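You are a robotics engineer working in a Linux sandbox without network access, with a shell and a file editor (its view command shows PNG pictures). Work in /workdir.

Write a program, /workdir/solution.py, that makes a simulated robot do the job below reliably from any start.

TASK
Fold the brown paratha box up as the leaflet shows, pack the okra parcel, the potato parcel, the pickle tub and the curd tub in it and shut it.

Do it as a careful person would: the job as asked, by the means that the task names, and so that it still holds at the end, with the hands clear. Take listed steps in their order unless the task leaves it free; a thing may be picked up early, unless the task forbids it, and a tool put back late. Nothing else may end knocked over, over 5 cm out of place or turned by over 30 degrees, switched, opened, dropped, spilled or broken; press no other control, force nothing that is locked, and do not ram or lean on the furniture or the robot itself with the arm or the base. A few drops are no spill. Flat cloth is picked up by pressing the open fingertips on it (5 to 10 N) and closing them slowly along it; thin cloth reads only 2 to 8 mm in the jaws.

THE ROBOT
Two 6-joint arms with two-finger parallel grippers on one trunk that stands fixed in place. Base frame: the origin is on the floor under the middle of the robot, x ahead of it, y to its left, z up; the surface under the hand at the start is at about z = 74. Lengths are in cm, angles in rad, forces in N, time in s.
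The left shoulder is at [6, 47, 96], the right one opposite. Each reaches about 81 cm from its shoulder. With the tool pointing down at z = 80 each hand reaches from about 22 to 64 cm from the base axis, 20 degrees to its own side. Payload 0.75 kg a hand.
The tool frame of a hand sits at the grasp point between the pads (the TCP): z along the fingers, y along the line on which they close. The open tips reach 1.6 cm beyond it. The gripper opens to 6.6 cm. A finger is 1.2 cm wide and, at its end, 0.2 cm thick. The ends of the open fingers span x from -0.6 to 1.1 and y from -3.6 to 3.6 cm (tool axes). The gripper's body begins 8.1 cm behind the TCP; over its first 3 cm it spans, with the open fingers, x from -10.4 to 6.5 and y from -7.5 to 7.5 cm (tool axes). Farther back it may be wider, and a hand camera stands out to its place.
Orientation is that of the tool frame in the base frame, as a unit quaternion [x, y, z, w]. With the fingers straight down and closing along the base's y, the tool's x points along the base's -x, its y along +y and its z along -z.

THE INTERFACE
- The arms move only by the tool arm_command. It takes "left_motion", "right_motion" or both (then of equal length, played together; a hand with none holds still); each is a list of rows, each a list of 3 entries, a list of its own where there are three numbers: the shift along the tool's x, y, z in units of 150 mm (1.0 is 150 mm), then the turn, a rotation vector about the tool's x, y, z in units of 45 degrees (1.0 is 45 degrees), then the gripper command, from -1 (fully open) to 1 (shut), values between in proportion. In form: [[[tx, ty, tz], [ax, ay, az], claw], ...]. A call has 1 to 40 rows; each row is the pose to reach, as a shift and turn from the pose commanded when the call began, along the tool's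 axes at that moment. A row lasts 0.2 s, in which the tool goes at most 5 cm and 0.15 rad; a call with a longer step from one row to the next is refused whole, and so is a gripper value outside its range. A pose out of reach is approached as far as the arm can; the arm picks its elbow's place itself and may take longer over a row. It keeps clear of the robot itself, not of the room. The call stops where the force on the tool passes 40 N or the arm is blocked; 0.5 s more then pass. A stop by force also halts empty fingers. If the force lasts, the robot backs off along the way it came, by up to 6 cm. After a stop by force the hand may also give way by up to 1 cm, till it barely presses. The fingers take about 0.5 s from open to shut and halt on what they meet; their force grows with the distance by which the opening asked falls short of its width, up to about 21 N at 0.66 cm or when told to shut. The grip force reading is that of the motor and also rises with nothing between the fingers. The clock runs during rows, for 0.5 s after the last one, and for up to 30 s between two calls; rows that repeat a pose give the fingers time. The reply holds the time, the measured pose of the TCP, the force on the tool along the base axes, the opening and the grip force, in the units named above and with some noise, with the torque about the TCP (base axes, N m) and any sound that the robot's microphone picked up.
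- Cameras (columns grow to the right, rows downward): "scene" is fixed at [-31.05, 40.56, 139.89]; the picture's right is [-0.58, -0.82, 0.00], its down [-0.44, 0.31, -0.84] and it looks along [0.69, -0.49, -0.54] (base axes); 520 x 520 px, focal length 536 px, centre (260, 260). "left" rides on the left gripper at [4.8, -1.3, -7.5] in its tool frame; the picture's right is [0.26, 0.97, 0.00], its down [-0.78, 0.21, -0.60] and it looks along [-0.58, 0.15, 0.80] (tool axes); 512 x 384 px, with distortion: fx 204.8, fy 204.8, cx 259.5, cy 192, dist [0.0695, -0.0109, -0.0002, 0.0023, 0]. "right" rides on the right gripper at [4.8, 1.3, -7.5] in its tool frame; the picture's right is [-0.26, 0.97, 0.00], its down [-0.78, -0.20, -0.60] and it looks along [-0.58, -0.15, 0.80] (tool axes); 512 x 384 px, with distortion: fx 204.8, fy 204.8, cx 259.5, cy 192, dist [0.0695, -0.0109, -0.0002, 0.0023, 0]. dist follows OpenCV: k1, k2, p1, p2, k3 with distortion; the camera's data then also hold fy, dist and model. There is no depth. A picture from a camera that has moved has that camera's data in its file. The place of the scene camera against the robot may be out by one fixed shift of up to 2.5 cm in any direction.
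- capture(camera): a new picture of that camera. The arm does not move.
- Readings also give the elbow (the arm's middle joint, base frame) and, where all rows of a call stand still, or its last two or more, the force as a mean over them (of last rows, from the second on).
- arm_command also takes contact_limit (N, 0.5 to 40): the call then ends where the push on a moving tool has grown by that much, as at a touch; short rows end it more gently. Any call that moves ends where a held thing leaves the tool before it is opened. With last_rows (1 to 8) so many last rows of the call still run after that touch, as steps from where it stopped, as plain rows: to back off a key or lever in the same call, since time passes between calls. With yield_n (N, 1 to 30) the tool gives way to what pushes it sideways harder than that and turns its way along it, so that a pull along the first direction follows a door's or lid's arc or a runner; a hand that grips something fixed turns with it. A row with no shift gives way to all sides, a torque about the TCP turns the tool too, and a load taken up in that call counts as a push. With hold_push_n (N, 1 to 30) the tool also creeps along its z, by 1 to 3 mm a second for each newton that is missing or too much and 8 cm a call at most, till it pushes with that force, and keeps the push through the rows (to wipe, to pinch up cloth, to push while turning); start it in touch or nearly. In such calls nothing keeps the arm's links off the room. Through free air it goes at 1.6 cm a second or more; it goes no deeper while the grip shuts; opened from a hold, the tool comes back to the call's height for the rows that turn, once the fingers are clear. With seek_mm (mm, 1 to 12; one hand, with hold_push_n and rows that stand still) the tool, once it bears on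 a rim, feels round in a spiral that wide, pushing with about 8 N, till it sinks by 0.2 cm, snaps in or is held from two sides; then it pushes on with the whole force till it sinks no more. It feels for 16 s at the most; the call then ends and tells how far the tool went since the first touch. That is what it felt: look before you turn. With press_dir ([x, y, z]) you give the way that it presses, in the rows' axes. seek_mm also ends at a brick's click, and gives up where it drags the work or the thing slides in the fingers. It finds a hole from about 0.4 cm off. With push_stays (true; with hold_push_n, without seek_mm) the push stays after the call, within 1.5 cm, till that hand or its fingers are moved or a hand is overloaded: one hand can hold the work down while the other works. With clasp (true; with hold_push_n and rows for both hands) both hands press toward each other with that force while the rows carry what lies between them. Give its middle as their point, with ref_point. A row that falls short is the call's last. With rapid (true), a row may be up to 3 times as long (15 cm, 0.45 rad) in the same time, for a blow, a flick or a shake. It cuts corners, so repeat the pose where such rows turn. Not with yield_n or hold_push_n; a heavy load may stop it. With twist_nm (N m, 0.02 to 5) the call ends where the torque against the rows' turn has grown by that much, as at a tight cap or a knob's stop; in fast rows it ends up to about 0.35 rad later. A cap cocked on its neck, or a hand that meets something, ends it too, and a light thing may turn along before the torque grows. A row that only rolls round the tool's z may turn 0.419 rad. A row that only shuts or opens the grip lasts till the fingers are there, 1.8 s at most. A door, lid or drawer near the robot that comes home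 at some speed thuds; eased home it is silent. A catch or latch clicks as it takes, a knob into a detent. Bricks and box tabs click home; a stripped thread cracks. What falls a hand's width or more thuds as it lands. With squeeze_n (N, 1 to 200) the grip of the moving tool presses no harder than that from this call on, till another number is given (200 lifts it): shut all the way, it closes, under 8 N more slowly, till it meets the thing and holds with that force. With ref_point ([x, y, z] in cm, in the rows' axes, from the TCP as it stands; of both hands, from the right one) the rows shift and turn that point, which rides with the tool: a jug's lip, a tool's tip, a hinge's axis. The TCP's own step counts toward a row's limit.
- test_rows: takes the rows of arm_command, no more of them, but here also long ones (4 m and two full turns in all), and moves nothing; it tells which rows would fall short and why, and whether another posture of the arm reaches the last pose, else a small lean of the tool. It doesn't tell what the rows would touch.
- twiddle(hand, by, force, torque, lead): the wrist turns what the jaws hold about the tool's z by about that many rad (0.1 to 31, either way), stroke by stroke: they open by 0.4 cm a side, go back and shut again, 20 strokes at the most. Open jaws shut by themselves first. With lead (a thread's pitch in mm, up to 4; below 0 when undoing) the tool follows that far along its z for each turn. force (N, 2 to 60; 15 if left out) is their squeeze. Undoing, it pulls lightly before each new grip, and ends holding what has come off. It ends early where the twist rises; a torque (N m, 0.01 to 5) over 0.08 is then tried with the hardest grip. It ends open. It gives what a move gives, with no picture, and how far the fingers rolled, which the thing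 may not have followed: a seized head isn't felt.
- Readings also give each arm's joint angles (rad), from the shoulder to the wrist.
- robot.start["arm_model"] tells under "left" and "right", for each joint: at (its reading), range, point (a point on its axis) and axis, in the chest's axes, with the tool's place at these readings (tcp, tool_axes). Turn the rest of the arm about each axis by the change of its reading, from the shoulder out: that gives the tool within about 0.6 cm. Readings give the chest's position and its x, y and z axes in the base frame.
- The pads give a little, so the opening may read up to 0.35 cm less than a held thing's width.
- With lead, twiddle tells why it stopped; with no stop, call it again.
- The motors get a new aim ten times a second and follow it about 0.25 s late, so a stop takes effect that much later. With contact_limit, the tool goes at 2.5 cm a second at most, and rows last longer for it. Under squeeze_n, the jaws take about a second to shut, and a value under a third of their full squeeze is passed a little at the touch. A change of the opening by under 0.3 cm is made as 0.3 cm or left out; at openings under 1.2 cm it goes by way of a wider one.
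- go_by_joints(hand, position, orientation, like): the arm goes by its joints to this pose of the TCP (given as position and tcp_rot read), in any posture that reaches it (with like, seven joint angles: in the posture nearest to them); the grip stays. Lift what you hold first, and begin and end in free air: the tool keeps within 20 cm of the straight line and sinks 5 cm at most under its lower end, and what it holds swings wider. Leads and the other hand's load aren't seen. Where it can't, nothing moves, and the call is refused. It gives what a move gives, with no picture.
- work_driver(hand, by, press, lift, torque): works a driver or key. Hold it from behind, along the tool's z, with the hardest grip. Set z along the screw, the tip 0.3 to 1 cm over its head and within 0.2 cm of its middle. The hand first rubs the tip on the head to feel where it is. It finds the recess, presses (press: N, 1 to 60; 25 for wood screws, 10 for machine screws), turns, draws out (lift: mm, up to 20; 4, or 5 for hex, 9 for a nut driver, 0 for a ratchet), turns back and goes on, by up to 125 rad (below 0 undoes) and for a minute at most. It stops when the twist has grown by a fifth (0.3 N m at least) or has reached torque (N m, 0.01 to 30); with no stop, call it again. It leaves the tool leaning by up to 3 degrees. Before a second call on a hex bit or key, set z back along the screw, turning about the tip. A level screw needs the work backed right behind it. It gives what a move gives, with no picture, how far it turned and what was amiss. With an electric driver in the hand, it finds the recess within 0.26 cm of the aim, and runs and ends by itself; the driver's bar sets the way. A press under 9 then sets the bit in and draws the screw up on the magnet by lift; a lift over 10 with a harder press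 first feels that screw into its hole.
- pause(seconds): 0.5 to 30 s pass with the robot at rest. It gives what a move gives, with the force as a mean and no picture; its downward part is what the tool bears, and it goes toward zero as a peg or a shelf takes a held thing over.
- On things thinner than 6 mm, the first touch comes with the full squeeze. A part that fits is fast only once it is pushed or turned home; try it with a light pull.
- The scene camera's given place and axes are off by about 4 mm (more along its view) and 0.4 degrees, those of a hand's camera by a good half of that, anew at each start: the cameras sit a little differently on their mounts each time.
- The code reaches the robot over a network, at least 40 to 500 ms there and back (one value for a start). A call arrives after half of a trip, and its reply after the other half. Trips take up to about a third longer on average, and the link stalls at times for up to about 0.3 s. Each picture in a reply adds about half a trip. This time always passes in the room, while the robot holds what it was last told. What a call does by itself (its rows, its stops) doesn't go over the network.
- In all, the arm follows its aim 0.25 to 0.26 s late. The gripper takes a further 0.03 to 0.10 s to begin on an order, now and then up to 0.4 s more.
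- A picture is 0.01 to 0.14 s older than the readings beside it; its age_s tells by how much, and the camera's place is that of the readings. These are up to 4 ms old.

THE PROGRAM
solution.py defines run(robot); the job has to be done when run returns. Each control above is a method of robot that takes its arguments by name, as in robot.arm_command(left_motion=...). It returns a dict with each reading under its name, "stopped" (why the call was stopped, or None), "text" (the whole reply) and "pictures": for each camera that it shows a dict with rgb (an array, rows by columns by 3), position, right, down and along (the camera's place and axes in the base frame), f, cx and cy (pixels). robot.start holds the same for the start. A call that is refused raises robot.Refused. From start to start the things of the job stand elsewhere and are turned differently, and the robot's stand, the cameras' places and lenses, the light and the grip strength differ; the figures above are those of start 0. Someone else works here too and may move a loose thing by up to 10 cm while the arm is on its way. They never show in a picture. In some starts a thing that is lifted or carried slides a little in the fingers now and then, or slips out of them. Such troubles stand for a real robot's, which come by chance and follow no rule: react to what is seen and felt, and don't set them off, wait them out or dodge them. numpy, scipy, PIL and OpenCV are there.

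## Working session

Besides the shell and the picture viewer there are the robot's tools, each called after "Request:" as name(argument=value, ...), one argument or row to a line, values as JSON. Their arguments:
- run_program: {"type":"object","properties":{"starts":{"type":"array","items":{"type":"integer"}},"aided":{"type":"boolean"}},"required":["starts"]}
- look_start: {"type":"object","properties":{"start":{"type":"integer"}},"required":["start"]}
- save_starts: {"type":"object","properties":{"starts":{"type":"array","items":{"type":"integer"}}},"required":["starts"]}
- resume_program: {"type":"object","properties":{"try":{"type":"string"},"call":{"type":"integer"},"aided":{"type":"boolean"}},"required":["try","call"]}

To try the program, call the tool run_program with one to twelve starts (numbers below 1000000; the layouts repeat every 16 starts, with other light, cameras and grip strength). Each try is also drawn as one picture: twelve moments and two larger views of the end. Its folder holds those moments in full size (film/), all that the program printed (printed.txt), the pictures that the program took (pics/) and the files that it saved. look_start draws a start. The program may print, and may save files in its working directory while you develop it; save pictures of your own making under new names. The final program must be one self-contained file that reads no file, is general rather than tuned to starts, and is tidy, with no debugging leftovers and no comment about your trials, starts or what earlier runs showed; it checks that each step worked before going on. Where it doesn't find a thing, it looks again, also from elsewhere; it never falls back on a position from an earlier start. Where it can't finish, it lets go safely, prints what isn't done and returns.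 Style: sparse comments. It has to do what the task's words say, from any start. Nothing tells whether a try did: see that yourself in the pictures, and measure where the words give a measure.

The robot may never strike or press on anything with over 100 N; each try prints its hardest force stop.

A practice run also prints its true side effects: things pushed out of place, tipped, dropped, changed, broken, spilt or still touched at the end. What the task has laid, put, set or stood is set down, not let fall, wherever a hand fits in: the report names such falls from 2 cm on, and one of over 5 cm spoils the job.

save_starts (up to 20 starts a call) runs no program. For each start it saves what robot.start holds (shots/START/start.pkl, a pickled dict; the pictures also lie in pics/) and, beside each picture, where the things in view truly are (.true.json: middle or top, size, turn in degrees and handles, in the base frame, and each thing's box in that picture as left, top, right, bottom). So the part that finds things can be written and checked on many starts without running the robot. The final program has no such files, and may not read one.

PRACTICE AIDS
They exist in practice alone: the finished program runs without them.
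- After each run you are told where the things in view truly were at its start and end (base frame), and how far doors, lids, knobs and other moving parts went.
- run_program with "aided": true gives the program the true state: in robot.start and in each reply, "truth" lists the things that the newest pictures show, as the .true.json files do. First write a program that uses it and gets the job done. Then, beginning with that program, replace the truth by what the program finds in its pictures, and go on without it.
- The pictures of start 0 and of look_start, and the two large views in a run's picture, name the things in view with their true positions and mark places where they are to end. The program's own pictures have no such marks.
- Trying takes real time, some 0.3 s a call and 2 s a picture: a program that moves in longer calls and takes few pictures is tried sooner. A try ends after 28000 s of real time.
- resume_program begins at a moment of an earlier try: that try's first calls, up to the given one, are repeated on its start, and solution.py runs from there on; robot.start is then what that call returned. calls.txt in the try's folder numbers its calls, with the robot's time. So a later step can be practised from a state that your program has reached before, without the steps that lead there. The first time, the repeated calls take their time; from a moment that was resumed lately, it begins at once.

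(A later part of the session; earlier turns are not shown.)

```bash
cd /workdir; cat src/see.py src/eyes.py
```

```text
def box_panels():
    """name: (parent, point on the hinge, direction in which it lies flat, outline), in the axes of the box floor."""
    def both(*half):
        return list(half) + [(-x, y) for x, y in half[::-1]]

    panels = {
        "floor": (None, (0, 0), (0, 0), both((9.6, -9.95), (9.6, 9.95))),
        "front wall": ("floor", (0, 9.95), (0, 1), both((9.55, 9.95), (9.55, 15.15))),
        "wall top": ("front wall", (0, 15.15), (0, 1), both((9.24, 15.15), (9.24, 15.6))),
        "inner wall": ("wall top", (0, 15.6), (0, 1), both((9.24, 15.6), (9.24, 20.69))),
        "back wall": ("floor", (0, -9.95), (0, -1), both((9.55, -15.23), (9.55, -9.95))),
        "lid": ("back wall", (0, -15.23), (0, -1), both((9.24, -34.45), (9.24, -15.23))),
        "lid flap": ("lid", (0, -34.45), (0, -1), both((7.7, -38.94), (9.0, -34.45))),
    }
    for s, side in ((1, "left"), (-1, "right")):
        def mirrored(*points):
            return [(s * x, y) for x, y in points][::s]

        panels[side + " side"] = ("floor", (9.6 * s, 0), (s, 0), mirrored((9.6, -9.7), (14.79, -9.7), (14.79, 9.7), (9.6, 9.7)))
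        panels[side + " front ear"] = (side + " side", (0, 9.7), (0, 1),
                                       mirrored((9.8, 9.7), (14.79, 9.7), (14.79, 13.5), (13.67, 15.71), (9.8, 15.71)))
        panels[side + " back ear"] = (side + " side", (0, -9.7), (0, -1),
                                      mirrored((9.8, -15.45), (13.67, -15.45), (14.79, -13.5), (14.79, -9.7), (9.8, -9.7)))
        panels[side + " lid wing"] = ("lid", (9.24 * s, 0), (s, 0), mirrored(
            (9.24, -34.04), (13.76, -32.22), (13.76, -20.6), (12.16, -17.66), (10.56, -16.04), (9.24, -15.65)))
    return panels


class Card:
    """The box as hinged panels. Its state is x, y, lift, two tilts and the heading, then each hinge's angle."""

    PANELS = box_panels()
    NAMES = list(PANELS)

    def __init__(self):
        self.state = np.zeros(5 + len(self.NAMES))
        self.hinges = [(self.NAMES.index(parent), vec(*point, 0), np.cross(vec(*out, 0), UP))
                       for parent, point, out, _ in self.PANELS.values() if parent]
        self.outlines = [np.array([(x, y, 0.0) for x, y in panel[3]]) for panel in self.PANELS.values()]
        self.bounds = np.zeros((len(self.NAMES), 6, 3))
        edges, faces = [], []
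        for k, corners in enumerate(self.outlines):
            for j, (a, b) in enumerate(zip(corners, np.roll(corners, -1, 0))):
                along, length = unit(b - a), np.linalg.norm(b - a)
                self.bounds[k, j] = along[1], -along[0], along[0] * a[1] - along[1] * a[0]
                hinged = [i for i, (parent, point, axis) in enumerate(self.hinges, 1) if k in (i, parent)
                          and np.linalg.norm(np.cross(a - point, axis)) + np.linalg.norm(np.cross(b - point, axis)) < 0.05]
                if hinged in ([], [k]):
                    edges += [(k, bool(hinged), *(a + s * along), *along) for s in np.arange(0.3, length - 0.2, 0.5)]
            grid = np.mgrid[-15:15:1.0, -39:21:1.0, 1:2].reshape(3, -1).T + (0.5, 0.3, 0)
            faces += [(k, x, y, 0) for x, y, _ in grid[(grid @ self.bounds[k, :len(corners)].T < -0.4).all(1)]]
        edges += [(0, 0, s * x, 9.51, 0, 1, 0, 0) for s in (1, -1) for x in np.arange(4, 7, 0.5)]
        edges, faces = np.array(edges), np.array(faces)
        tabs = (edges[:, 3] > 20.68) & (np.abs(np.abs(edges[:, 2]) - 5.35) < 1.75)
        edges[tabs, 3] += 0.2
        self.edge_panel, self.creased, self.edge, self.tangent = edges[:, 0].astype(int), edges[:, 1] > 0, edges[:, 2:5], edges[:, 5:]
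        self.face_panel, self.face = faces[:, 0].astype(int), faces[:, 1:]

    def index(self, name):
        return 5 + self.NAMES.index(name)

    def __getitem__(self, name):
        return math.degrees(self.state[self.index(name)])

    def __setitem__(self, name, angle):
        self.state[self.index(name)] = math.radians(angle)

    @property
    def centre(self):
        return vec(*self.state[:2], TABLE)

    @property
    def heading(self):
        return wrap(self.state[5])

    def at(self, x, y, z=0.0):
        return self.centre + self.towards(x, y, z)

    def towards(self, x, y, z=0.0):
        return rot_z(self.heading) @ vec(x, y, z)

    def frames(self, state=None):
        state = self.state if state is None else state
        R, t = [rot((state[3], state[4], 0)) @ rot_z(state[5])], [state[:3] + (0, 0, TABLE + 0.1)]
        for (parent, point, axis), angle in zip(self.hinges, state[6:]):
            R.append(R[parent] @ rot(axis * angle))
            t.append(t[parent] + (R[parent] - R[-1]) @ point)
        return np.array(R), np.array(t)

    def placed(self, panel, points, state=None):
        R, t = self.frames(state)
        return np.einsum("...ij,...j->...i", R[panel], points) + t[panel]

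    def hidden(self, points, eye, state):
        R, t = self.frames(state)
        a, b = np.einsum("kij,ki->kj", R, eye - t)[:, None], (points - t[:, None]) @ R
        hit = a + (b - a) * (a[..., 2:] / (a[..., 2:] - b[..., 2:] + 1e-12))
        hit[..., 2] = 1
        inside = (hit @ self.bounds.transpose(0, 2, 1) <= 1e-9).all(2)
        return (inside & (a[..., 2] * b[..., 2] < 0) & (np.abs(b[..., 2]) > 0.12)).any(0)

    def outline_in(self, view, state):
        """The edge points in view: which they are, their pixels and normals, and the pixels that each stands for."""
        points = self.placed(self.edge_panel, self.edge, state)
        pixels = view.project(points)
        along = view.project(self.placed(self.edge_panel, self.edge + 0.5 * self.tangent, state)) - pixels
        length = np.linalg.norm(along, axis=1) + 1e-9
        seen = view.sample(view.clear, pixels) > 0.5
        seen &= ~(self.creased & (np.abs(state[5 + self.edge_panel]) < 0.5))
        seen[seen] = ~self.hidden(points[seen], view.p, state)
        return np.flatnonzero(seen), pixels[seen], along[seen, ::-1] * (1, -1) / length[seen, None], length[seen]

    def score(self, view, state):
        """How well a state explains the picture: edges where it has them, and card where its faces are."""
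        which, pixels, normals, length = self.outline_in(view, state)
        edge = view.edge_profile(pixels, normals, vec(-1.2, 0, 1.2)).max(1)
        edge = edge ** 2 / (edge ** 2 + 0.04 ** 2)
        faces = view.sample(view.evidence, view.project(self.placed(self.face_panel, self.face, state)))
        return (edge - np.where(self.creased[which], 0.15, 0.4)) @ length + 4 * np.minimum(faces, 0).sum()

    def refine(self, view, state, spread, windows):
        """Draws the edges onto those of the picture; `spread` tells how far each part of the state may be off."""
        free, first = np.flatnonzero(spread), state
        for window in windows:
            which, pixels, normals, _ = self.outline_in(view, state)
            offsets = np.linspace(-window, window, int(4 * window) + 1)
            profile = view.edge_profile(pixels, normals, offsets)
            best = (profile / (1 + (offsets / window) ** 2)).argmax(1)
            strength = profile[np.arange(len(best)), best]
            found = (strength > 0.03) & (best > 0) & (best < len(offsets) - 1)
            which, normals, goal = which[found], normals[found], (pixels + offsets[best, None] * normals)[found]

            def misfit(s):
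                return ((view.project(self.placed(self.edge_panel[which], self.edge[which], s)) - goal) * normals).sum(1)

            error, scale = misfit(state), max(0.7, window / 4)
            slopes = np.array([misfit(state + d) - error for d in 1e-4 * np.eye(len(state))[free]]).T / 1e-4
            prior, step = (4 * scale / spread[free]) ** 2, np.zeros(len(free))
            for k in range(6):
                weight = np.minimum(strength[found] / 0.08, 1) / (1 + ((error + slopes @ step) / scale / (1 + 2 / 2 ** k)) ** 2)
                step = -np.linalg.solve(slopes.T * weight @ slopes + np.diag(prior), slopes.T * weight @ error + prior * (state - first)[free])
            state = state.copy()
            state[free] += step
        good = np.abs(misfit(state)) < 1.2
        return state, (which[good], goal[good], normals[good]), good.sum() / max(len(pixels), 1)

    def search(self, views, state, turn, reach):
        """The place where the card's outline, cast on the table, covers most of the brown in the pictures."""
        cell, half = 0.5, 90
        size = half + int(reach / cell)
        grid = np.mgrid[-size:size + 1, -size:size + 1, 0:1].reshape(3, -1).T * cell + (state[0], state[1], TABLE)
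        brown = sum(view.sample(view.evidence, view.project(grid)) for view in views).reshape(2 * size + 1, -1)
        best, eye = (-np.inf, state), views[0].p
        for angle in np.radians(np.arange(-turn, turn + 1, 2.5)):
            trial = state + angle * np.eye(len(state))[5]
            shadow = np.zeros((2 * half + 1,) * 2, np.float32)
            for k, corners in enumerate(self.outlines):
                rays = self.placed(k, corners, trial) - eye
                cast = eye + rays * ((TABLE - eye[2]) / np.minimum(rays[:, 2:], -3))
                cv2.fillConvexPoly(shadow, np.round((cast[:, 1::-1] - state[1::-1]) / cell + half).astype(np.int32), 1.0)
            _, top, _, (j, i) = cv2.minMaxLoc(cv2.matchTemplate(brown.astype(np.float32), shadow, cv2.TM_CCORR))
            if top > best[0]:
                trial[:2] += (vec(i, j) + half - size) * cell
                best = top, trial
        return best[1]

    def scan(self, view, state, name, low, high):
        angles = np.radians(np.arange(low, high + 1, 3.0))
        trials = np.tile(state, (len(angles), 1))
        trials[:, self.index(name)] = angles
        doubt = 8 * np.abs(angles - self.state[self.index(name)])
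        return trials[np.argmax([self.score(view, trial) for trial in trials] - doubt)]

    def track(self, view, unsure):
        """Updates the state from a picture; `unsure` gives the range of each hinge that has been worked on.
        Returns the share of the edges in view that were found."""
        spread = np.r_[3, 3, 0, 0, 0, 0.2, np.full(len(self.hinges), 0.08)]
        rigid = spread * (np.arange(len(spread)) < 6)
        spread[[self.index(name) for name in unsure]] = 0.4
        results = []
        for state in (self.state, self.search([view], self.state, 30, 13)):
            state = self.refine(view, state, rigid, (14, 9, 5))[0]
            for _ in range(2):
                for name, (low, high) in unsure.items():
                    state = self.scan(view, state, name, low, high)
                state, _, share = self.refine(view, state, spread, (7, 4, 3, 2))
            results.append((self.score(view, state), share, state))
        _, share, self.state = max(results, key=lambda result: result[0])
        return share


class View:
    """A picture of a hand's camera, rid of its distortion, with the camera's true place."""

    FINGERS = ([(194, 166), (200, 180), (160, 383), (0, 383), (0, 246)], [(328, 132), (511, 138), (511, 383), (462, 383), (328, 150)])

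    def __init__(self, picture, arm, tints):
        self.arm, self.joints = arm, picture["joints"]
        u, _, vt = np.linalg.svd(np.column_stack([picture["right"], picture["down"], picture["along"]]))
        self.read = np.array(picture["position"], float), u @ vt
        self.place()
        self.focal, self.middle = vec(picture["f"], picture["fy"]), vec(picture["cx"], picture["cy"])
        K = np.array([[self.focal[0], 0, self.middle[0]], [0, self.focal[1], self.middle[1]], [0, 0, 1]])
        raw = np.asarray(picture["rgb"], np.uint8)
        maps = cv2.initUndistortRectifyMap(K, np.array(picture["dist"], float), None, K, raw.shape[1::-1], cv2.CV_32FC1)
        self.rgb = cv2.remap(raw, *maps, cv2.INTER_CUBIC, borderMode=cv2.BORDER_REPLICATE)
        clear = np.ones(raw.shape[:2], np.uint8)
        for finger in np.array(self.FINGERS):
            cv2.fillPoly(clear, [finger if picture["camera"] == "right" else finger * (-1, 1) + (516, 0)], 0)
        clear = cv2.remap(cv2.erode(clear, np.ones((21, 21))), *maps, cv2.INTER_NEAREST)

        logs = np.log(cv2.GaussianBlur(self.rgb.astype(np.float32), (0, 0), 0.8) + 4)
        light, red, yellow = logs.mean(2), logs[..., 0] - logs[..., 1], logs[..., 1] - logs[..., 2]
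        lit = (clear > 0) & (light > 3.7)
        tints += np.histogram2d(red[lit], yellow[lit], 100, [(-0.3, 0.7)] * 2)[0]
        counts = cv2.GaussianBlur(tints, (0, 0), 2)
        tint = np.add(np.unravel_index((counts[25:, 22:] * counts[:-25, :-22]).argmax(), (75, 78)), (25.5, 22.5)) / 100 - 0.3
        self.light, self.red, self.yellow = light, red - tint[0], yellow - tint[1]
        warmth = self.red + self.yellow
        card = (warmth > -0.2) & (warmth < 0.55) & (np.abs(self.red - 0.7 * self.yellow) < 0.14)
        self.level = np.median(light[card & lit]) if (card & lit).any() else 4.7
        dark = cv2.morphologyEx((light < self.level - 1.0).astype(np.uint8), cv2.MORPH_OPEN, np.ones((7, 7)))
        self.clear = (cv2.erode(clear, np.ones((5, 5)), borderValue=0) > cv2.dilate(dark, np.ones((11, 11)))).astype(np.float32)
        self.evidence = self.clear * np.where(card, 1, -1).astype(np.float32)

        near = cv2.dilate(cv2.medianBlur(card.astype(np.uint8), 3), np.ones((5, 5))) * self.clear
        slopes = [[cv2.Sobel(c, cv2.CV_32F, *d, scale=0.125) for d in ((1, 0), (0, 1))] for c in (light, 1.2 * warmth.astype(np.float32))]
        self.tensor = [cv2.GaussianBlur(sum(s[i] * s[j] for s in slopes), (0, 0), 0.9) * near for i, j in ((0, 0), (0, 1), (1, 1))]

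    def place(self, error=None):
        self.p, self.R = self.arm.camera(self.joints, *self.read, error)

    def project(self, points):
        q = (points - self.p) @ self.R
        return np.where(q[..., 2:] > 1, q[..., :2] / np.maximum(q[..., 2:], 1) * self.focal + self.middle, -1e3)

    def cast(self, pixels, height):
        """Where the rays through these pixels meet a level plane."""
        flat = (np.asarray(pixels, float) - self.middle) / self.focal
        rays = np.concatenate([flat, np.ones_like(flat[..., :1])], -1) @ self.R.T
        return self.p + rays * (height - self.p[2]) / np.minimum(rays[..., 2:], -1e-3)

    @staticmethod
    def sample(image, pixels):
        return map_coordinates(image, [pixels[..., 1], pixels[..., 0]], order=1)

    def edge_profile(self, pixels, normals, offsets):
        along = pixels[:, None] + offsets[:, None] * normals[:, None]
        xx, xy, yy = (self.sample(image, along) for image in self.tensor)
        x, y = normals[:, :1], normals[:, 1:]
        return np.sqrt(np.maximum(x * x * xx + 2 * x * y * xy + y * y * yy, 0))


class Eyes:
    """Keeps track of the box with the hand cameras, and learns from the flat blank where the hands truly are."""

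    SPREAD = np.repeat([0.08, 0.08, 0.01, 0.7, 0.005, 0.3], 3)

    def __init__(self, rig):
        self.rig, self.card = rig, Card()
        self.tints = {hand: np.zeros((100, 100)) for hand in HANDS}

    def view(self, hand):
        return View(self.rig.look(hand), self.rig.arms[hand], self.tints[hand])

    @staticmethod
    def facing(p, target, roll):
        """The orientation at p that has the target in the clear part of the picture."""
        return axes(target - p, rot_z(math.radians(roll))[:, 1]) @ rot_y(0.2)

    def find_blank(self):
        views = [self.view(hand) for hand in HANDS[::-1]]
        self.card.state[:2] = 38, -20
        self.card.state = self.card.search(views, self.card.state, 70, 35)

    def stations(self, hand, count):
        """Poses from which to look at the blank, as unlike each other as may be, in a short tour."""
        rig, target = self.rig, self.card.at(0, -4 if hand == "right" else 6)
        options = []
        for x, y, z, roll in itertools.product((27, 34, 41), range(-21, 43, 7), (91, 101), range(-90, 91, 45)):
            p = vec(x, target[1] + y, z)
            R = self.facing(p, target, roll)
            q = rig.arms[hand].joints_for(p, R)[0]
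            if rig.arms[hand].slack(p, R) > 0.5 and abs(q[3]) < 1.4 and R[2, 2] < -0.62:
                options.append((p, R, q * (2, 2, 2, 1, 1, 0.6)))
        if len(options) < count:
            raise Trouble("the %s hand cannot get a good look at the blank" % hand)
        joints = np.array([q for _, _, q in options])
        chosen = [np.linalg.norm(joints - joints.mean(0), axis=1).argmin()]
        while len(chosen) < count:
            chosen.append(np.linalg.norm(joints[:, None] - joints[chosen], axis=2).min(1).argmax())
        tour = [chosen.pop(0)]
        while chosen:
            tour.append(chosen.pop(np.linalg.norm(joints[chosen] - joints[tour[-1]], axis=1).argmin()))
        return [options[k][:2] for k in tour]

    def sighting(self, view):
        """The blank's edge points in a picture whose camera may be off by some degrees."""
        card = self.card
        spread = np.r_[3, 3, 2, 0.1, 0.1, 0.1, np.zeros(len(card.hinges))]
        fits = [card.refine(view, state, spread, (24, 18, 12, 8, 5, 3, 2, 2))
                for state in (card.state, card.search([view], card.state, 30, 13))]
        state, points, share = max(fits, key=lambda fit: card.score(view, fit[0]))
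        return (view, *points) if share > 0.7 and len(points[0]) > 80 else None

    def adjust(self, sightings):
        """Fits the arms' errors and the blank's place to the sightings; tells if they agree."""
        card, arms = self.card, list(self.rig.arms.values())
        spread = np.r_[self.SPREAD, self.SPREAD, 20, 20, 1]

        def state(x):
            return card.state + x[36:] @ np.eye(len(card.state))[[0, 1, 5]]

        def misfit(x):
            points, parts = card.placed(card.edge_panel, card.edge, state(x)), [x / spread]
            for view, which, goal, normals in sightings:
                view.place(x[:36].reshape(2, 18)[arms.index(view.arm)])
                parts.append(((view.project(points[which]) - goal) * normals).sum(1) * 10 / math.sqrt(len(which)))
            return parts

        fit = least_squares(lambda x: np.concatenate(misfit(x)), np.r_[arms[0].error, arms[1].error, 0, 0, 0],
                            x_scale=np.minimum(spread, 1), max_nfev=15, ftol=1e-4)
        self.misfits = [np.linalg.norm(part) for part in misfit(fit.x)]
        agree = max(self.misfits) < 8
        if agree:
            arms[0].error, arms[1].error, card.state = fit.x[:18], fit.x[18:36], state(fit.x)
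        return agree

    def calibrate(self):
        """Has each hand look at the blank from all round; begins anew if the blank was moved meanwhile."""
        rig = self.rig
        for _ in range(3):
            self.find_blank()
            sightings, views = [], []
            for hand, other in (HANDS[::-1], HANDS):
                rig.park(other)
                seen = 0
                for p, R in self.stations(hand, 9):
                    rig.travel(hand, p, R)
                    views.append(self.view(hand))
                    sighting = self.sighting(views[-1])
                    if sighting and self.adjust(sightings + [sighting]):
                        sightings.append(sighting)
                        seen += 1
                if seen < 7:
                    break
            else:
                for view in views:
                    view.place()
                return views
        raise Trouble("the hand cameras did not see the blank well enough")
```

```bash
cd /workdir/dev; for f in crease.py fold.py e14.py e17.py e18.py e19.py; do echo "#### $f"; cat $f; done
```

```text
#### crease.py


class Crease:
    """Hand poses at a crease through `point`; `out` points along the flat flap. One fingertip is inside, one outside."""

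    def __init__(self, rig, hand, point, out, side, skew=0):
        self.rig, self.hand, self.point, self.out, self.side, self.skew = rig, hand, point, out, side, skew

    def turn(self, lean):
        upright = axes(-UP, -self.side * self.out) @ rot_y(math.radians(self.skew))
        return rot(np.cross(self.out, UP) * math.radians(lean)) @ upright

    def offset(self, finger, gap):
        return vec(0.4 - np.clip(self.skew / 20, -0.5, 0.5), -finger * self.side * gap / 2, 1.55)

    def pose(self, finger, along, height, lean, gap, ask=None):
        """The inner (-1) or outer (1) fingertip, or their middle (0), at this place."""
        R = self.turn(lean)
        return self.point + along * self.out + height * UP - R @ self.offset(finger, gap), R, gap if ask is None else ask

    def tip(self, finger):
        p, R = self.rig.pose(self.hand)
        d = p + R @ self.offset(finger, self.rig.gap(self.hand)) - self.point
        return d @ self.out, d[2]

    def lean(self):
        fingers = self.rig.pose(self.hand)[1][:, 2]
        return math.degrees(math.atan2(fingers @ self.out, -fingers[2]))
#### fold.py


def flap_edge(width, angle):
    """The outer lower edge of a raised flap: how far out from its crease and how high."""
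    a = math.radians(angle)
    return vec(width * math.cos(a) + 0.1 * math.sin(a), width * math.sin(a) - 0.1 * math.cos(a) + 0.1)


class Folder:
    """Folds flaps with one hand: one fingertip holds the card down, the other finger moves the flap."""

    LEAN = 48

    def __init__(self, rig, hand):
        self.rig, self.hand = rig, hand
        self.trim = np.zeros(3)

    def bear(self, k, ways, want, gain=0.5, **options):
        """Follows waypoints while the inner fingertip presses; the push is trimmed towards the wanted force."""
        rig = self.rig
        done = rig.move(self.hand, *ways, step=1.0, turn=0.06, push=want + self.trim,
                        at=k.offset(-1, rig.gap(self.hand)), **options)
        if done:
            self.trim = self.trim + gain * np.clip(want + rig.force(self.hand), -8, 8)
        k.note()
        return done

    def stroke(self, k, width, rest, peak, overhang=0.0, rim=0.0):
        rig, hand = self.rig, self.hand
        out, depth = flap_edge(width, rest)
        gap = min(FULL_GAP, out + 3.2)
        lean = -2.2 if depth < 0.9 else 0
        if depth + rim < 1.5:
            rig.go(hand, k.pose(1, out + 0.3, depth + 2.5, lean, gap), k.pose(1, out + 0.3, 0.45, lean, gap), within=0.08, squeeze_n=200)
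            inside = gap - out - 0.3
        else:
            far = out + overhang
            rig.go(hand, k.pose(1, far + 0.9, depth + rim + 2.5, lean, gap), k.pose(1, far + 0.9, 0.8, lean, gap), squeeze_n=200)
            rig.go(hand, k.pose(1, far - 0.2, 0.6, lean, gap), step=0.45)
            k.point = k.point + (k.tip(1)[0] - far - 0.05) * k.out
            inside = rig.gap(hand) - far
        k.note()
        self.trim = np.zeros(3)
        for force in (4, 12):
            self.bear(k, [k.pose(-1, -inside, 0.17, lean, rig.gap(hand), gap)] * 2, -force * UP, gain=0)
        if lean < 0:
            floor = k.tip(1)[1]
            while lean < 1.5 and k.tip(1)[1] < floor + 0.012:
                floor, lean = min(floor, k.tip(1)[1]), lean + 0.25
                self.bear(k, [k.pose(-1, -inside, 0.17, lean, rig.gap(hand), gap)], -16 * UP, gain=0)
        if depth < 1.5:
            self.bear(k, [k.pose(-1, -inside, 0.17, lean, inside + out, inside + out - 0.6)] * 3, -18 * UP, gain=0, squeeze_n=9)
            k.point = k.point + (k.tip(1)[0] - out + 0.05) * k.out
        inside, depth = -k.tip(-1)[0], depth - k.tip(1)[1]
        gentle = inside < 2.0
        if gentle:
            peak = min(peak, 40 + 25 * inside)
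        ways = []
        for angle in np.arange(rest + 3, peak + 1, 3.0):
            reach = flap_edge(width, angle) + (inside, -0.17)
            span, slope = np.linalg.norm(reach), math.degrees(math.atan2(reach[1], reach[0]))
            lean = max(slope - math.degrees(math.asin(min(1, depth / span))), angle - 80, 0)
            if lean > self.LEAN and angle - self.LEAN < 42:
                break
            lean = min(lean, self.LEAN)
            gap = span * math.cos(math.radians(slope - lean))
            if angle > 90 + lean:
                gap = (inside * math.sin(math.radians(angle)) + 0.17) / math.sin(math.radians(angle - lean))
            ways.append(k.pose(-1, -inside, 0.17, lean, gap, gap - (0.8 if gentle else 0.35)))
            reached = angle
        log("stroke", rest, "inside %.1f" % inside, "to", reached)
        for i in range(0, len(ways), 4):
            if not self.bear(k, ways[i:i + 4], -26 * UP - 4 * k.out, squeeze_n=10 if rest < 3 else 12 if gentle else 200):
                break
        along, lean = k.tip(-1)[0], k.lean()
        back = max(0, min(lean, 0.61 * (reached - 16) - 80))
        rig.move(hand, k.pose(-1, along, 0.3, lean, rig.gap(hand)), k.pose(-1, along, 0.5, lean, FULL_GAP), step=0.35, squeeze_n=200)
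        return rig.move(hand, k.pose(-1, along, 1.0, back, FULL_GAP), k.pose(-1, along + 0.3, 8 + 0.6 * rim, 0, FULL_GAP))

    def ear(self, corner, outward, forward, side, peak=135):
        """Turns the ear at this corner in: one fingertip stands inside the corner, the other sweeps round it."""
        rig, hand = self.rig, self.hand

        def pose(anchor, finger, height, lean=4):
            span = np.subtract(finger, anchor)
            k = Crease(rig, hand, corner + anchor[0] * outward + anchor[1] * forward, unit(span[0] * outward + span[1] * forward), side)
            return k, k.pose(-1, 0, height, lean, min(FULL_GAP, np.linalg.norm(span)))

        anchor = vec(-2.3, -2.6)
        rig.go(hand, pose((-1.9, -2.9), (2.7, 1.8), 7)[1], pose((-1.9, -2.9), (2.7, 1.8), 1.0)[1], squeeze_n=200)
        k, way = pose(anchor, (1.6, 2.7), 0.17)
        self.trim = np.zeros(3)
        self.bear(k, [pose(anchor, (1.6, 2.7), 0.6)[1], way], -4 * UP, gain=0)
        self.bear(k, [way] * 2, -14 * UP, gain=0)
        steps = []
        for angle in np.arange(0, peak + 1, 15):
            a = math.radians(angle)
            radius = 3.0 + 0.6 * angle / peak
            clear = 0.75 * max(0, 1 - angle / 110)
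            steps.append(pose(anchor, radius * vec(-math.sin(a), math.cos(a)) + (0.1 + clear) * vec(math.cos(a), math.sin(a)), 0.17))
        for i in range(0, len(steps), 2):
            self.bear(steps[i][0], [s[1] for s in steps[i:i + 2]], -18 * UP)
        k, way = pose(anchor, (-1.2, 3.5), 0.17)
        self.bear(k, [way], -6 * UP, gain=0)
        return rig.move(hand, pose(anchor, (-1.2, 3.5), 1)[1], pose(anchor, (-1.2, 3.5), 8)[1])

    def drag(self, k, rest, shift, turn, about):
        """Takes a raised wall by its faces and slides the card: turned about a point, then shifted."""
        rig, hand = self.rig, self.hand
        middle = 0.5 * flap_edge(5.2, rest)[0]
        rig.go(hand, k.pose(0, middle, 7, 0, 5), k.pose(0, middle, 1.5, 0, 5), squeeze_n=200)
        rig.move(hand, k.pose(0, 0, 1.5, 0, 0.3, 0), step=0.4)
        rig.grip(hand, 0)
        p, R = k.pose(0, 0, 1.5, 0, 0.3)[:2]
        ways = [(about + rot_z(turn * s) @ (p - about) + shift * s, rot_z(turn * s) @ R) for s in np.linspace(0, 1, 5)[1:]]
        rig.go(hand, *ways, step=2.0, turn=0.06)
        p, R = ways[-1]
        rig.grip(hand, 5)
        return rig.move(hand, (p + 6.5 * UP, R))

    def roll(self, k, wall, inner):
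        """Takes the leaning front wall and the edge of its inner wall between the fingers and rolls both home."""
        rig, hand = self.rig, self.hand

        def pose(angle, lean, depth, gap, ask=None, clear=0.0, back=0.0):
            a, l = math.radians(angle), math.radians(lean)
            corner = 5.7 * vec(math.cos(a), math.sin(a)) + 0.1 * vec(math.sin(a), 1 - math.cos(a))
            tip = corner + depth * vec(math.sin(l), -math.cos(l)) + clear * vec(math.cos(l), math.sin(l))
            return k.pose(1, tip[0] - back, tip[1], lean, gap, ask)

        first = -52
        rig.go(hand, k.pose(0, 5, 12, -25, FULL_GAP), pose(wall, first, -3, FULL_GAP, clear=0.8), pose(wall, first, 1.0, FULL_GAP, clear=0.8), squeeze_n=200)
        k.note()
        rig.move(hand, pose(wall, first, 1.0, 5.2, 4.6, clear=0.0), step=0.4, squeeze_n=14)
        rig.grip(hand, 4.3)
        k.note()
        for lean in np.linspace(first, 5, 6)[1:]:
            angle = wall + (86 - wall) * (lean - first) / (5 - first)
            rig.move(hand, pose(angle, lean, 1.0, rig.gap(hand), 4.2), turn=0.06)
            k.note()
        for s in np.linspace(0, 1, 7)[1:]:
            gap = 5.1 * math.cos(math.asin(3.8 * s / 5.1)) - 0.3
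            rig.move(hand, pose(86 + 4 * s, 5 - 5 * s, 1.0 + 3.8 * s, gap, gap - 0.6, back=s), step=0.4, push=-8 * UP)
            k.note()
        if rig.gap(hand) > 4:
            return False
        for gap in (2.4, 1.6, 0.7):
            rig.move(hand, pose(90, 0, 4.8, gap, gap - 0.7, back=1), step=0.2, squeeze_n=200, push=-4 * UP)
            k.note()
        rig.grip(hand, 0)
        k.note()
#### e14.py
def run(robot):
    r = DRig(robot); h = "right"
    r.arms[h].error = ERR1
    r.move("left", ((25, 30, 105), DOWN))
    F = Folder(r, h)
    fold(r, F, "left side", (9.6, 2, 0), (1, 0, 0), 1, 5.19, 152, 75)
    place(r, F, 37.5, -27, 0)
    fold(r, F, "right side", (-9.6, 2, 0), (-1, 0, 0), -1, 5.19, 152, 75, look="right")
    r.state("scene")
#### e17.py
def run(robot):
    r = resumed(robot, "034_start1"); h = "right"
    r.arms[h].error = ERR1
    F = Folder(r, h)
    r.state()
    ear(r, F, -1, 1, -1)
    ear(r, F, -1, -1, 1)
    place(r, F, 37, -27, 0)
    r.state()
    ear(r, F, 1, 1, -1)
    ear(r, F, 1, -1, 1)
    r.move(h, ((35, -50, 95), DOWN))
    r.state("scene")
#### e18.py
def run(robot):
    r = resumed(robot, "036_start1"); h = "right"
    r.arms[h].error = ERR1
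    F = Folder(r, h)
    fold(r, F, "inner wall", (-2, 15.375, 0), (0, 1, 0), -1, 5.315, 152, 65, softer=0.5, rest=lambda: now(r, "inner wall") + now(r, "wall top"), look="right")
    r.state("scene")
#### e19.py
def run(robot):
    r = resumed(robot, "037_start1"); h = "right"
    r.arms[h].error = ERR1
    F = Folder(r, h)
    for i in range(4):
        k = crease(r, "front wall", (-2, 9.95, 0), (0, 1, 0), -1, look="right")
        a = now(r, "front wall"); c = a + now(r, "inner wall") + now(r, "wall top")
        if a > 40 or (i > 1 and a < 2): break
        F.stroke(k, 5.72, a, 92, overhang=max(0, 5.1 * math.cos(math.radians(c + 2))), rim=5.1)
    r.state("scene")
```

```bash
cd /workdir/dev; for f in e22.py e23.py e24.py e25.py e36.py e37.py e38.py lidp.py carry.py e31.py; do echo "#### $f"; cat $f; done
```

```text
#### e22.py
def run(robot):
    r, E = setup(robot, "038_start1"); card = E.card
    F = Folder(r, "right")
    r.park("left")
    k = Crease(r, "right", card.at(9.6, 0), card.towards(1, 0), 1)
    F.drag(k, card["left side"], vec(29, -20.5, TABLE) - card.centre, -0.17 - card.heading, card.centre)
    card.state[[0, 1, 5]] = 29, -20.5, -0.17
    p = vec(30, -30, 100)
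    r.travel("right", p, E.facing(p, card.at(0, 3), 60))
    walls = {"front wall": (0, 95), "inner wall": (30, 110)}
    compare(r, card, "%.2f" % card.track(E.view("right"), walls))
    hold = Crease(r, "right", card.at(1.5, -7.5), card.towards(1, 0), -1, skew=12)
    r.travel("right", *hold.pose(0, 0, 10, 0, 3))
    r.go("right", hold.pose(0, 0, 1, 0, 3))
    for f in (5, 20):
        r.move("right", hold.pose(0, 0, 0.2, 0, 3), hold.pose(0, 0, 0.2, 0, 3), push=-f * UP, at=hold.offset(0, 3))
    p = vec(28, 3, 95)
    r.travel("left", p, E.facing(p, card.at(0, 8), -20))
    compare(r, card, "%.2f" % card.track(E.view("left"), walls))
    r.state("scene")
#### e23.py
def between(k, outer, inner, less=0.0):
    d = np.subtract(outer, inner)
    gap = np.linalg.norm(d)
    return k.pose(1, *outer, math.degrees(math.atan2(d[1], d[0])), gap, max(0.01, gap - less))
def run(robot):
    r, E = setup(robot, "042_start1"); card = E.card; h = "left"
    Crease.note = front_note
    k = Crease(r, h, card.at(-1.5, 9.95), card.towards(0, 1), -1, skew=-25); k.local = vec(-1.5, 9.95, 0)
    def under(angle, clear=0.0):
        a = math.radians(angle)
        off = 0.1 + clear + 1.1 * max(0, math.tan(math.radians(55) - a))
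        return 4.6 * vec(math.cos(a), math.sin(a)) + off * vec(math.sin(a), -math.cos(a)) + (0, 0.1)
    trim = np.zeros(3)
    def follow(ways, **o):
        nonlocal trim
        ok = r.move(h, *[(p + trim, R, g) for p, R, g in ways], step=0.5, **o)
        trim = trim + 0.6 * np.clip((ways[-1][0] - r.pose(h)[0]) @ k.out, -0.4, 0.4) * k.out
        k.note()
        return ok
    a0 = card["front wall"]
    first = under(a0, 0.7)
    r.travel(h, *k.pose(1, *(first + 7 * vec(0.57, 0.82)), -35, FULL_GAP))
    r.go(h, k.pose(1, *first, -35, FULL_GAP), step=2, squeeze_n=200); k.note()
    for angles in (np.linspace(a0, 70, 4), (75, 80), (83,), (85,), (86,)):
        follow([k.pose(1, *under(a), -35, FULL_GAP) for a in angles])
    follow([k.pose(1, *under(86), -35, 4.5)] * 2)
    for group in ([-15], [-10], [-5], [0], [5], [10, 15], [20, 25], [30, 35, 40], [45, 50, 55], [60, 65, 70], [75, 80, 85], [90]):
        ways = []
        for angle in group:
            a = math.radians(angle); s = np.clip(angle / 60, 0, 1)
            inner = vec(0.3 - 0.75 * s, 5.75 - 0.45 * s) - 4 * vec(math.cos(a), math.sin(a)) + 0.1 * vec(-math.sin(a), math.cos(a))
            lean = math.radians(np.interp(angle, (-15, 40, 70, 90), (33, 22, 10, 4)))
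            along = 0.4 - 0.3 * s
            ways.append(between(k, vec(along, inner[1] - (along - inner[0]) * math.tan(lean)), inner, 0.2))
        if not follow(ways, push=-3 * UP) or r.force(h)[2] > 24:
            r.state("left")
            return
    r.grip(h, 0); k.note()
    r.grip(h, 3); k.note()
    r.move(h, k.pose(0, -0.2, 8, -10, 3)); k.note()
    p = vec(28, 3, 95)
    r.travel(h, p, E.facing(p, card.at(0, 8), -20)); r.state("left")
#### e24.py
def run(robot):
    r, E = setup(robot, "046_start1"); card = E.card; h = "left"
    Crease.note = front_note
    k = Crease(r, h, card.at(-1.5, 9.95), card.towards(0, 1), -1, skew=-25); k.local = vec(-1.5, 9.95, 0)
    k.note()
    r.move(h, *[k.pose(1, 0.1, 1.0, -1, 0.65, 0)] * 3, squeeze_n=7); k.note()
    g = "right"
    p, R = r.goal(g)
    r.move(g, (p + 9 * UP, R))
    top = Crease(r, g, card.at(7, 9.6), card.towards(1, 0), -1)
    def note():
        p, R = r.pose(g); c, B = r.box()
        log("T right tip", B.T @ (p + R @ top.offset(0, 0) - c), r.force(g)); k.note()
    log(r.posture(g, *top.pose(0, 0, 5.5, -30, 0)[:2]))
    r.go(g, top.pose(0, 0, 9, -30, 0), top.pose(0, 0, 6.4, -30, 0), within=0.08); note()
    for f in (3, 10, 17, 24, 30):
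        r.move(g, *[top.pose(0, 0, 5.55, -30, 0)] * 2, push=-f * UP); note()
    r.grip(h, 0, squeeze_n=200); note()
    r.move(g, top.pose(0, 0, 8, -30, 0)); note()
    r.grip(h, 3); k.note()
    r.state("left")
#### e25.py
def run(robot):
    r, E = setup(robot, "048_start1"); card = E.card; h = "left"; g = "right"
    Crease.note = front_note
    k = Crease(r, h, card.at(-1.5, 9.95), card.towards(0, 1), -1, skew=-25); k.local = vec(-1.5, 9.95, 0)
    top = Crease(r, g, card.at(7, 9.6), card.towards(1, 0), -1)
    def note():
        p, R = r.pose(g); c, B = r.box()
        log("T right tip", B.T @ (p + R @ top.offset(0, 0) - c), r.force(g), [r.truth[n]["now"] for n in ("front wall", "wall top", "inner wall")]); k.note()
    note()
    for f in (33, 36, 36, 38):
        r.move(g, *[top.pose(0, 0, 5.5, -30, 0)] * 2, push=-f * UP); note()
        r.grip(h, 0, squeeze_n=200); note()
        r.grip(h, 1.3); note()
        r.grip(h, 0); note()
    r.move(g, top.pose(0, 0, 8, -30, 0)); note()
    r.grip(h, 3); k.note()
    r.state("left")
#### e36.py
def run(robot):
    r, E = setup(robot, "049_start1"); card = E.card; h = "right"
    F = Folder(r, h)
    p, R = r.goal("left"); r.move("left", (p + 9 * UP, R, FULL_GAP)); r.park("left")
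    r.travel(h, *Crease(r, h, card.at(9.6, 0), card.towards(1, 0), 1).pose(0, 0, 12, 0, 5))
    place(r, F, 35.5, -22, 8)
    for name, local, out, side, width, skew, peak in (("left lid wing", (9.24, -26.5, 0), (1, 0, 0), 1, 4.52, 20, 168), ("lid flap", (0, -34.45, 0), (0, -1, 0), 1, 4.49, 0, 120), ("right lid wing", (-9.24, -26.5, 0), (-1, 0, 0), -1, 4.52, 0, 168)):
        for i in range(4):
            k = crease(r, name, local, out, side, look="scene"); k.skew = skew
            if i == 0: r.travel(h, *k.pose(0, 2, 12, 0, FULL_GAP))
            r.state("right")
            if now(r, name) > (55 if 'flap' in name else 86): break
            F.stroke(k, width, now(r, name), peak)
    r.travel(h, *Crease(r, h, card.at(9.6, 0), card.towards(1, 0), 1).pose(0, 0, 12, 0, 5))
    place(r, F, 31, -18.2, -2)
    r.state(); card.state = true_state(r, card)
    Crease.note = lid_note
    hold = Crease(r, "left", card.at(-2.5, 9.72), card.towards(0, 1), -1, skew=-25)
    r.travel(h, card.at(5, -12, 14), DOWN, 0)
    r.travel("left", *hold.pose(0, 0, 11, 0, 2.2)); r.go("left", hold.pose(0, 0, 7, 0, 2.2)); r.go("left", hold.pose(0, 0, 2.5, 0, 2.2)); r.grip("left", 0, squeeze_n=200)
    for sx, skew in ((1, -12), (-1, 25)):
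        k = Crease(r, h, card.at(9.6 * sx, -9.7), card.towards(0, -1), 1, skew=skew)
        def at(e, height=3.7, clear=0.0):
            a = math.radians(e); n = vec(math.cos(a), -math.sin(a))
            d = 3.2 * vec(-math.sin(a), -math.cos(a)) + n * (0.1 + clear) + (0.6 * n[0], 0.45 * n[1])
            p, R, g = k.pose(0, -d[1], height, 0, 0)
            return p + card.towards(sx * d[0], 0), R, g
        r.go(h, at(70, 9, 1), at(70, 3.7, 1))
        r.move(h, *[at(e) for e in (80, 95, 110, 125, 140, 155, 166)], step=0.6)
        r.move(h, at(130), at(90), at(80, 3.7, 0.5), at(80, 9, 0.5), step=1.5); k.note()
    k, on_lid, tuck = lidfuncs(r, card)
    def held(theta, gap, up=0, pull=0):
        a, f = math.radians(theta), math.radians(theta + 63)
        return k.pose(0, *((24.5 + pull) * vec(math.cos(a), math.sin(a)) + (2.4 + up) * vec(math.cos(f), math.sin(f))), min(theta - 27, 50), gap)
    r.travel(h, *held(0, 3, 9)); r.go(h, held(0, 3), step=2); r.grip(h, 0, squeeze_n=200); k.note()
    for a in (20, 40, 60, 75):
        r.move(h, *[held(a - s, 0, pull=-0.1) for s in (15, 10, 5, 0)]); k.note()
    r.move(h, *[held(a, 0) for a in range(70, 19, -5)]); k.note()
    r.grip(h, 3); r.move(h, held(20, 3, 6)); k.note()
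    r.go(h, k.pose(0, 29, 14, -50, 0), k.pose(0, 27, 5, -50, 0), k.pose(0, 21, 2.5, -50, 0), squeeze_n=200); k.note()
    path = [on_lid(w, l, d, -50) for w, l, d in ((25, 10, 16), (45, 14, 14), (65, 16, 11), (80, 18, 9), (90, 22, 8))]
    r.move(h, *path, step=1.5); k.note()
    r.move(h, *path[3:0:-1], on_lid(20, 5, 17, -50), on_lid(20, 5, 24, -50), on_lid(40, 5, 28, -30), step=2.5); k.note()
    p, R = r.goal("left"); r.grip("left", 2.2); r.move("left", (p + 9 * UP, R)); r.park("left")
    r.travel(h, card.at(9.6, -10, 28), DOWN)
    r.travel(h, *Crease(r, h, card.at(9.6, 0), card.towards(1, 0), 1).pose(0, 0, 12, 0, 5))
    place(r, F, 31, -28, 0)
    r.state(); c, B = r.box()
    for name, slot, yaw in (("pickle tub", (3.7, 5.5), 90), ("curd tub", (-3.7, 5.5), 90), ("okra parcel", (0, -5.8), 0), ("potato parcel", (0, 0.05), 0)):
        t = r.truth[name]; lift = 0.45 * UP
        if "parcel" in name:
            r.travel(h, (35, -25, 100), DOWN)
            carry(r, "left", vec(*t["centre"][:2], 74.4), t["yaw"] - 90, vec(28.5, -6, 74), 0)
            r.state("left"); r.park("left"); t = r.truth[name]
            carry(r, h, vec(*t["centre"][:2], 74) + lift, t["yaw"] % 180 - 90, c + B @ vec(*slot, 0.2) + lift, 0)
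        else:
            carry(r, h, vec(*t["centre"][:2], 74.4), 45, c + B @ vec(*slot, 0.2), yaw, 20)
        r.state("right")
        log("T", name, B.T @ (r.truth[name]["centre"] - c), r.truth[name]["yaw"], r.truth[name]["tilt"])
    r.state("scene"); card.state = true_state(r, card); log("T packed at", r.calls)
    k, on_lid, tuck = lidfuncs(r, card)
    r.travel(h, card.at(0, -10, 30), DOWN, 0)
    r.travel(h, *k.pose(0, 25, 22, -50, 0))
    r.go(h, k.pose(0, 28, 12, -50, 0), k.pose(0, 21, 5, -50, 0), squeeze_n=200)
    r.move(h, *[on_lid(w, l, d, -50 + max(0, w + l - 125) * 0.6) for w, l, d in ((25, 10, 16), (45, 14, 14), (65, 16, 11), (80, 18, 9), (90, 20, 8), (90, 35, 9), (90, 50, 12), (90, 62, 14.5))], step=1.5); k.note()
    r.move(h, on_lid(90, 62, 14.5, -34, 3), on_lid(90, 62, 14.5, -34, 6.6), step=0.8); k.note()
    r.go(h, on_lid(90, 66, 14.5, -10, 6.6), on_lid(90, 70, 14.5, 8, 6.6), step=0.8); k.note()
    for l, f in ((70, 85), (70, 100), (70, 115), (75, 115), (80, 115), (81, 100)):
        r.move(h, tuck(l, f), step=0.5); k.note()
    r.move(h, on_lid(90, 82, 14.5, 12, 5.6), on_lid(90, 82, 14.5, -8, 5.6), step=0.8); k.note()
    r.move(h, on_lid(90, 85, 14.5, -5, 3), on_lid(90, 90, 15, 0, 3), step=0.6); k.note()
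    r.move(h, on_lid(90, 90, 15, 0, 3), on_lid(90, 90, 15, 0, 3), push=-8 * UP); k.note()
    r.move(h, on_lid(90, 90, 15, 0, 3, 2), on_lid(90, 90, 15, 0, 3, 10), step=1); k.note()
    r.robot.pause(seconds=20); k.note()
#### e37.py
def run(robot):
    r, E = setup(robot, "060_start1"); card = E.card; h = "right"
    F = Folder(r, h); Crease.note = lid_note
    k, on_lid, tuck = lidfuncs(r, card)
    def held(theta, gap, up=0, pull=0):
        a, f = math.radians(theta), math.radians(theta + min(63, 63 + 72 - theta))
        return k.pose(0, *((24.5 + pull) * vec(math.cos(a), math.sin(a)) + (2.4 + up) * vec(math.cos(f), math.sin(f))), min(theta - 27, 45), gap)
    for a in (85, 95, 103):
        r.move(h, *[held(a - s, 0, pull=-0.2) for s in (5, 0)]); k.note()
    r.move(h, *[held(a, 0, pull=-0.2) for a in range(95, 29, -5)]); k.note()
    r.grip(h, 3); r.move(h, held(30, 3, 6)); k.note()
    p, R = r.goal("left"); r.grip("left", 2.2); r.move("left", (p + 9 * UP, R)); r.park("left")
    r.travel(h, card.at(9.6, -10, 28), DOWN)
    r.travel(h, *Crease(r, h, card.at(9.6, 0), card.towards(1, 0), 1).pose(0, 0, 12, 0, 5))
    place(r, F, 31, -28, 0)
    r.state(); c, B = r.box()
    for name, slot, yaw in (("pickle tub", (3.7, 5.5), 90), ("curd tub", (-3.7, 5.5), 90), ("okra parcel", (0, -5.8), 0), ("potato parcel", (0, 0.05), 0)):
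        t = r.truth[name]; lift = 0.45 * UP
        if "parcel" in name:
            r.travel(h, (35, -25, 100), DOWN)
            carry(r, "left", vec(*t["centre"][:2], 74.4), t["yaw"] - 90, vec(28.5, -6, 74), 0)
            r.state("left"); r.park("left"); t = r.truth[name]
            carry(r, h, vec(*t["centre"][:2], 74) + lift, t["yaw"] % 180 - 90, c + B @ vec(*slot, 0.2) + lift, 0)
        else:
            carry(r, h, vec(*t["centre"][:2], 74.4), 45, c + B @ vec(*slot, 0.2), yaw, 20)
        r.state("right")
        log("T", name, B.T @ (r.truth[name]["centre"] - c), r.truth[name]["yaw"], r.truth[name]["tilt"])
    r.state("scene"); card.state = true_state(r, card); log("T packed at", r.calls)
    k, on_lid, tuck = lidfuncs(r, card)
    r.travel(h, card.at(0, -10, 30), DOWN, 0)
    r.travel(h, *k.pose(0, 28, 24, -50, 0))
    r.go(h, k.pose(0, 30, 14, -50, 0), k.pose(0, 29, 3, -50, 0), k.pose(0, 21, 1.5, -50, 0), squeeze_n=200); k.note()
    r.move(h, *[on_lid(w, l, d, -50 + max(0, w + l - 125) * 0.6) for w, l, d in ((25, 10, 16), (45, 14, 14), (65, 16, 11), (80, 18, 9), (90, 20, 8), (90, 35, 9), (90, 50, 12), (90, 62, 14.5))], step=1.5); k.note()
    r.move(h, on_lid(90, 62, 14.5, -34, 3), on_lid(90, 62, 14.5, -34, 6.6), step=0.8); k.note()
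    r.go(h, on_lid(90, 66, 14.5, -10, 6.6), on_lid(90, 70, 14.5, 8, 6.6), step=0.8); k.note()
    for l, f in ((70, 85), (70, 100), (70, 115), (75, 115), (80, 115), (81, 100)):
        r.move(h, tuck(l, f), step=0.5); k.note()
    r.move(h, on_lid(90, 82, 14.5, 12, 5.6), on_lid(90, 82, 14.5, -8, 5.6), step=0.8); k.note()
    r.move(h, on_lid(90, 85, 14.5, -5, 3), on_lid(90, 90, 15, 0, 3), step=0.6); k.note()
    r.move(h, on_lid(90, 90, 15, 0, 3), on_lid(90, 90, 15, 0, 3), push=-8 * UP); k.note()
    r.move(h, on_lid(90, 90, 15, 0, 3, 2), on_lid(90, 90, 15, 0, 3, 10), step=1); k.note()
    r.robot.pause(seconds=20); k.note()
#### e38.py
def run(robot):
    r, E = setup(robot, "061_start1"); card = E.card; h = "right"
    F = Folder(r, h); Crease.note = lid_note
    k, on_lid, tuck = lidfuncs(r, card); k.note()
    r.move(h, on_lid(90, 62, 14.5, -34, 0), on_lid(90, 62, 14.5, -34, 3), on_lid(90, 62, 14.5, -34, 6.6), step=0.8); k.note()
    card.state = true_state(r, card); k, on_lid, tuck = lidfuncs(r, card)
    r.go(h, on_lid(90, 62, 14.5, -34, 6.6)); r.look("right", "lid62")
    r.go(h, on_lid(90, 66, 14.5, -10, 6.6), on_lid(90, 70, 14.5, 5, 6.6), step=0.8); k.note()
    for l, f in ((70, 75), (70, 90), (70, 105), (70, 113), (75, 113), (80, 113), (81, 100)):
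        r.move(h, tuck(l, f), step=0.5); k.note()
    r.move(h, on_lid(90, 82, 14.5, 12, 5.6), on_lid(90, 82, 14.5, -8, 5.6), step=0.8); k.note()
    r.move(h, on_lid(90, 85, 14.5, -5, 3), on_lid(90, 90, 15, 0, 3), step=0.6); k.note()
    r.move(h, on_lid(90, 90, 15, 0, 3), on_lid(90, 90, 15, 0, 3), push=-8 * UP); k.note()
    r.move(h, on_lid(90, 90, 15, 0, 3, 2), on_lid(90, 90, 15, 0, 3, 10), step=1); k.note()
    r.robot.pause(seconds=20); k.note()
#### lidp.py
def lidfuncs(r, card, h="right"):
    k = Crease(r, h, card.at(0, -9.95), card.towards(0, -1), 1)
    def on_lid(w, l, d, lean, gap=0, off=0.15):
        a, b = math.radians(w), math.radians(w + l)
        p = 5.28 * vec(math.cos(a), math.sin(a)) + d * vec(math.cos(b), math.sin(b)) + off * vec(math.sin(b), -math.cos(b)) + (0, 0.1)
        return k.pose(1, *p, lean, gap)
    def tuck(l, f, depth=3.2, back=4.7):
        along, down = back + depth * math.cos(math.radians(f)) + 0.1, depth * math.sin(math.radians(f)) + 0.2
        return on_lid(90, l, 19.22 - back, math.degrees(math.atan2(down, along)) + l - 90, math.hypot(along, down))
    return k, on_lid, tuck
#### carry.py
def grasp(yaw, skew):
    return rot_z(math.radians(yaw)) @ DOWN @ rot_y(math.radians(-skew))
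def carry(r, h, src, yaw0, dst, yaw1, skew=0):
    R = grasp(yaw0, skew); R1 = grasp(yaw1, skew)
    p, p1 = src + 2.3 * UP, dst + 2.4 * UP
    log("T carry", r.posture(h, p, R), r.posture(h, p1, R1))
    r.travel(h, p + 9 * UP, R, 6.2)
    r.go(h, (p + 4 * UP, R)); r.go(h, (p, R), step=1.5)
    r.grip(h, 0, squeeze_n=5); r.grip(h, 0)
    width = r.gap(h)
    r.move(h, (p + 8 * UP, R), carrying=True)
    r.go(h, (p1 + 8 * UP, R1), carrying=True)
    r.go(h, (p1 + 3 * UP, R1), carrying=True); r.go(h, (p1, R1), step=1.0, carrying=True)
    r.grip(h, width + 0.7)
    r.move(h, (p1 + 9 * UP, R1))
    log("T width", width)
#### e31.py
def run(robot):
    r, E = setup(robot, "054_start1"); card = E.card; h = "right"
    F = Folder(r, h); r.park("left")
    r.travel(h, *Crease(r, h, card.at(9.6, 0), card.towards(1, 0), 1).pose(0, 0, 12, 0, 5))
    place(r, F, 31, -28, 0)
    r.state(); c, B = r.box()
    for name, slot, yaw in (("pickle tub", (3.7, 5.5), 90), ("curd tub", (-3.7, 5.5), 90), ("okra parcel", (0, -5.8), 0), ("potato parcel", (0, 0.05), 0)):
        t = r.truth[name]; lift = 0.45 * UP
        if "parcel" in name:
            r.travel(h, (30, -35, 95), DOWN)
            carry(r, "left", vec(*t["centre"][:2], 74.4), t["yaw"] - 90, vec(28.5, -6, 74), 0)
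            r.state("left"); r.park("left"); t = r.truth[name]
            carry(r, h, vec(*t["centre"][:2], 74) + lift, t["yaw"] % 180 - 90, c + B @ vec(*slot, 0.2) + lift, 0)
        else:
            carry(r, h, vec(*t["centre"][:2], 74.4), 45, c + B @ vec(*slot, 0.2), yaw, 20)
        r.state("right")
        log("T", name, B.T @ (r.truth[name]["centre"] - c), r.truth[name]["yaw"], r.truth[name]["tilt"])
    r.state("scene")
```

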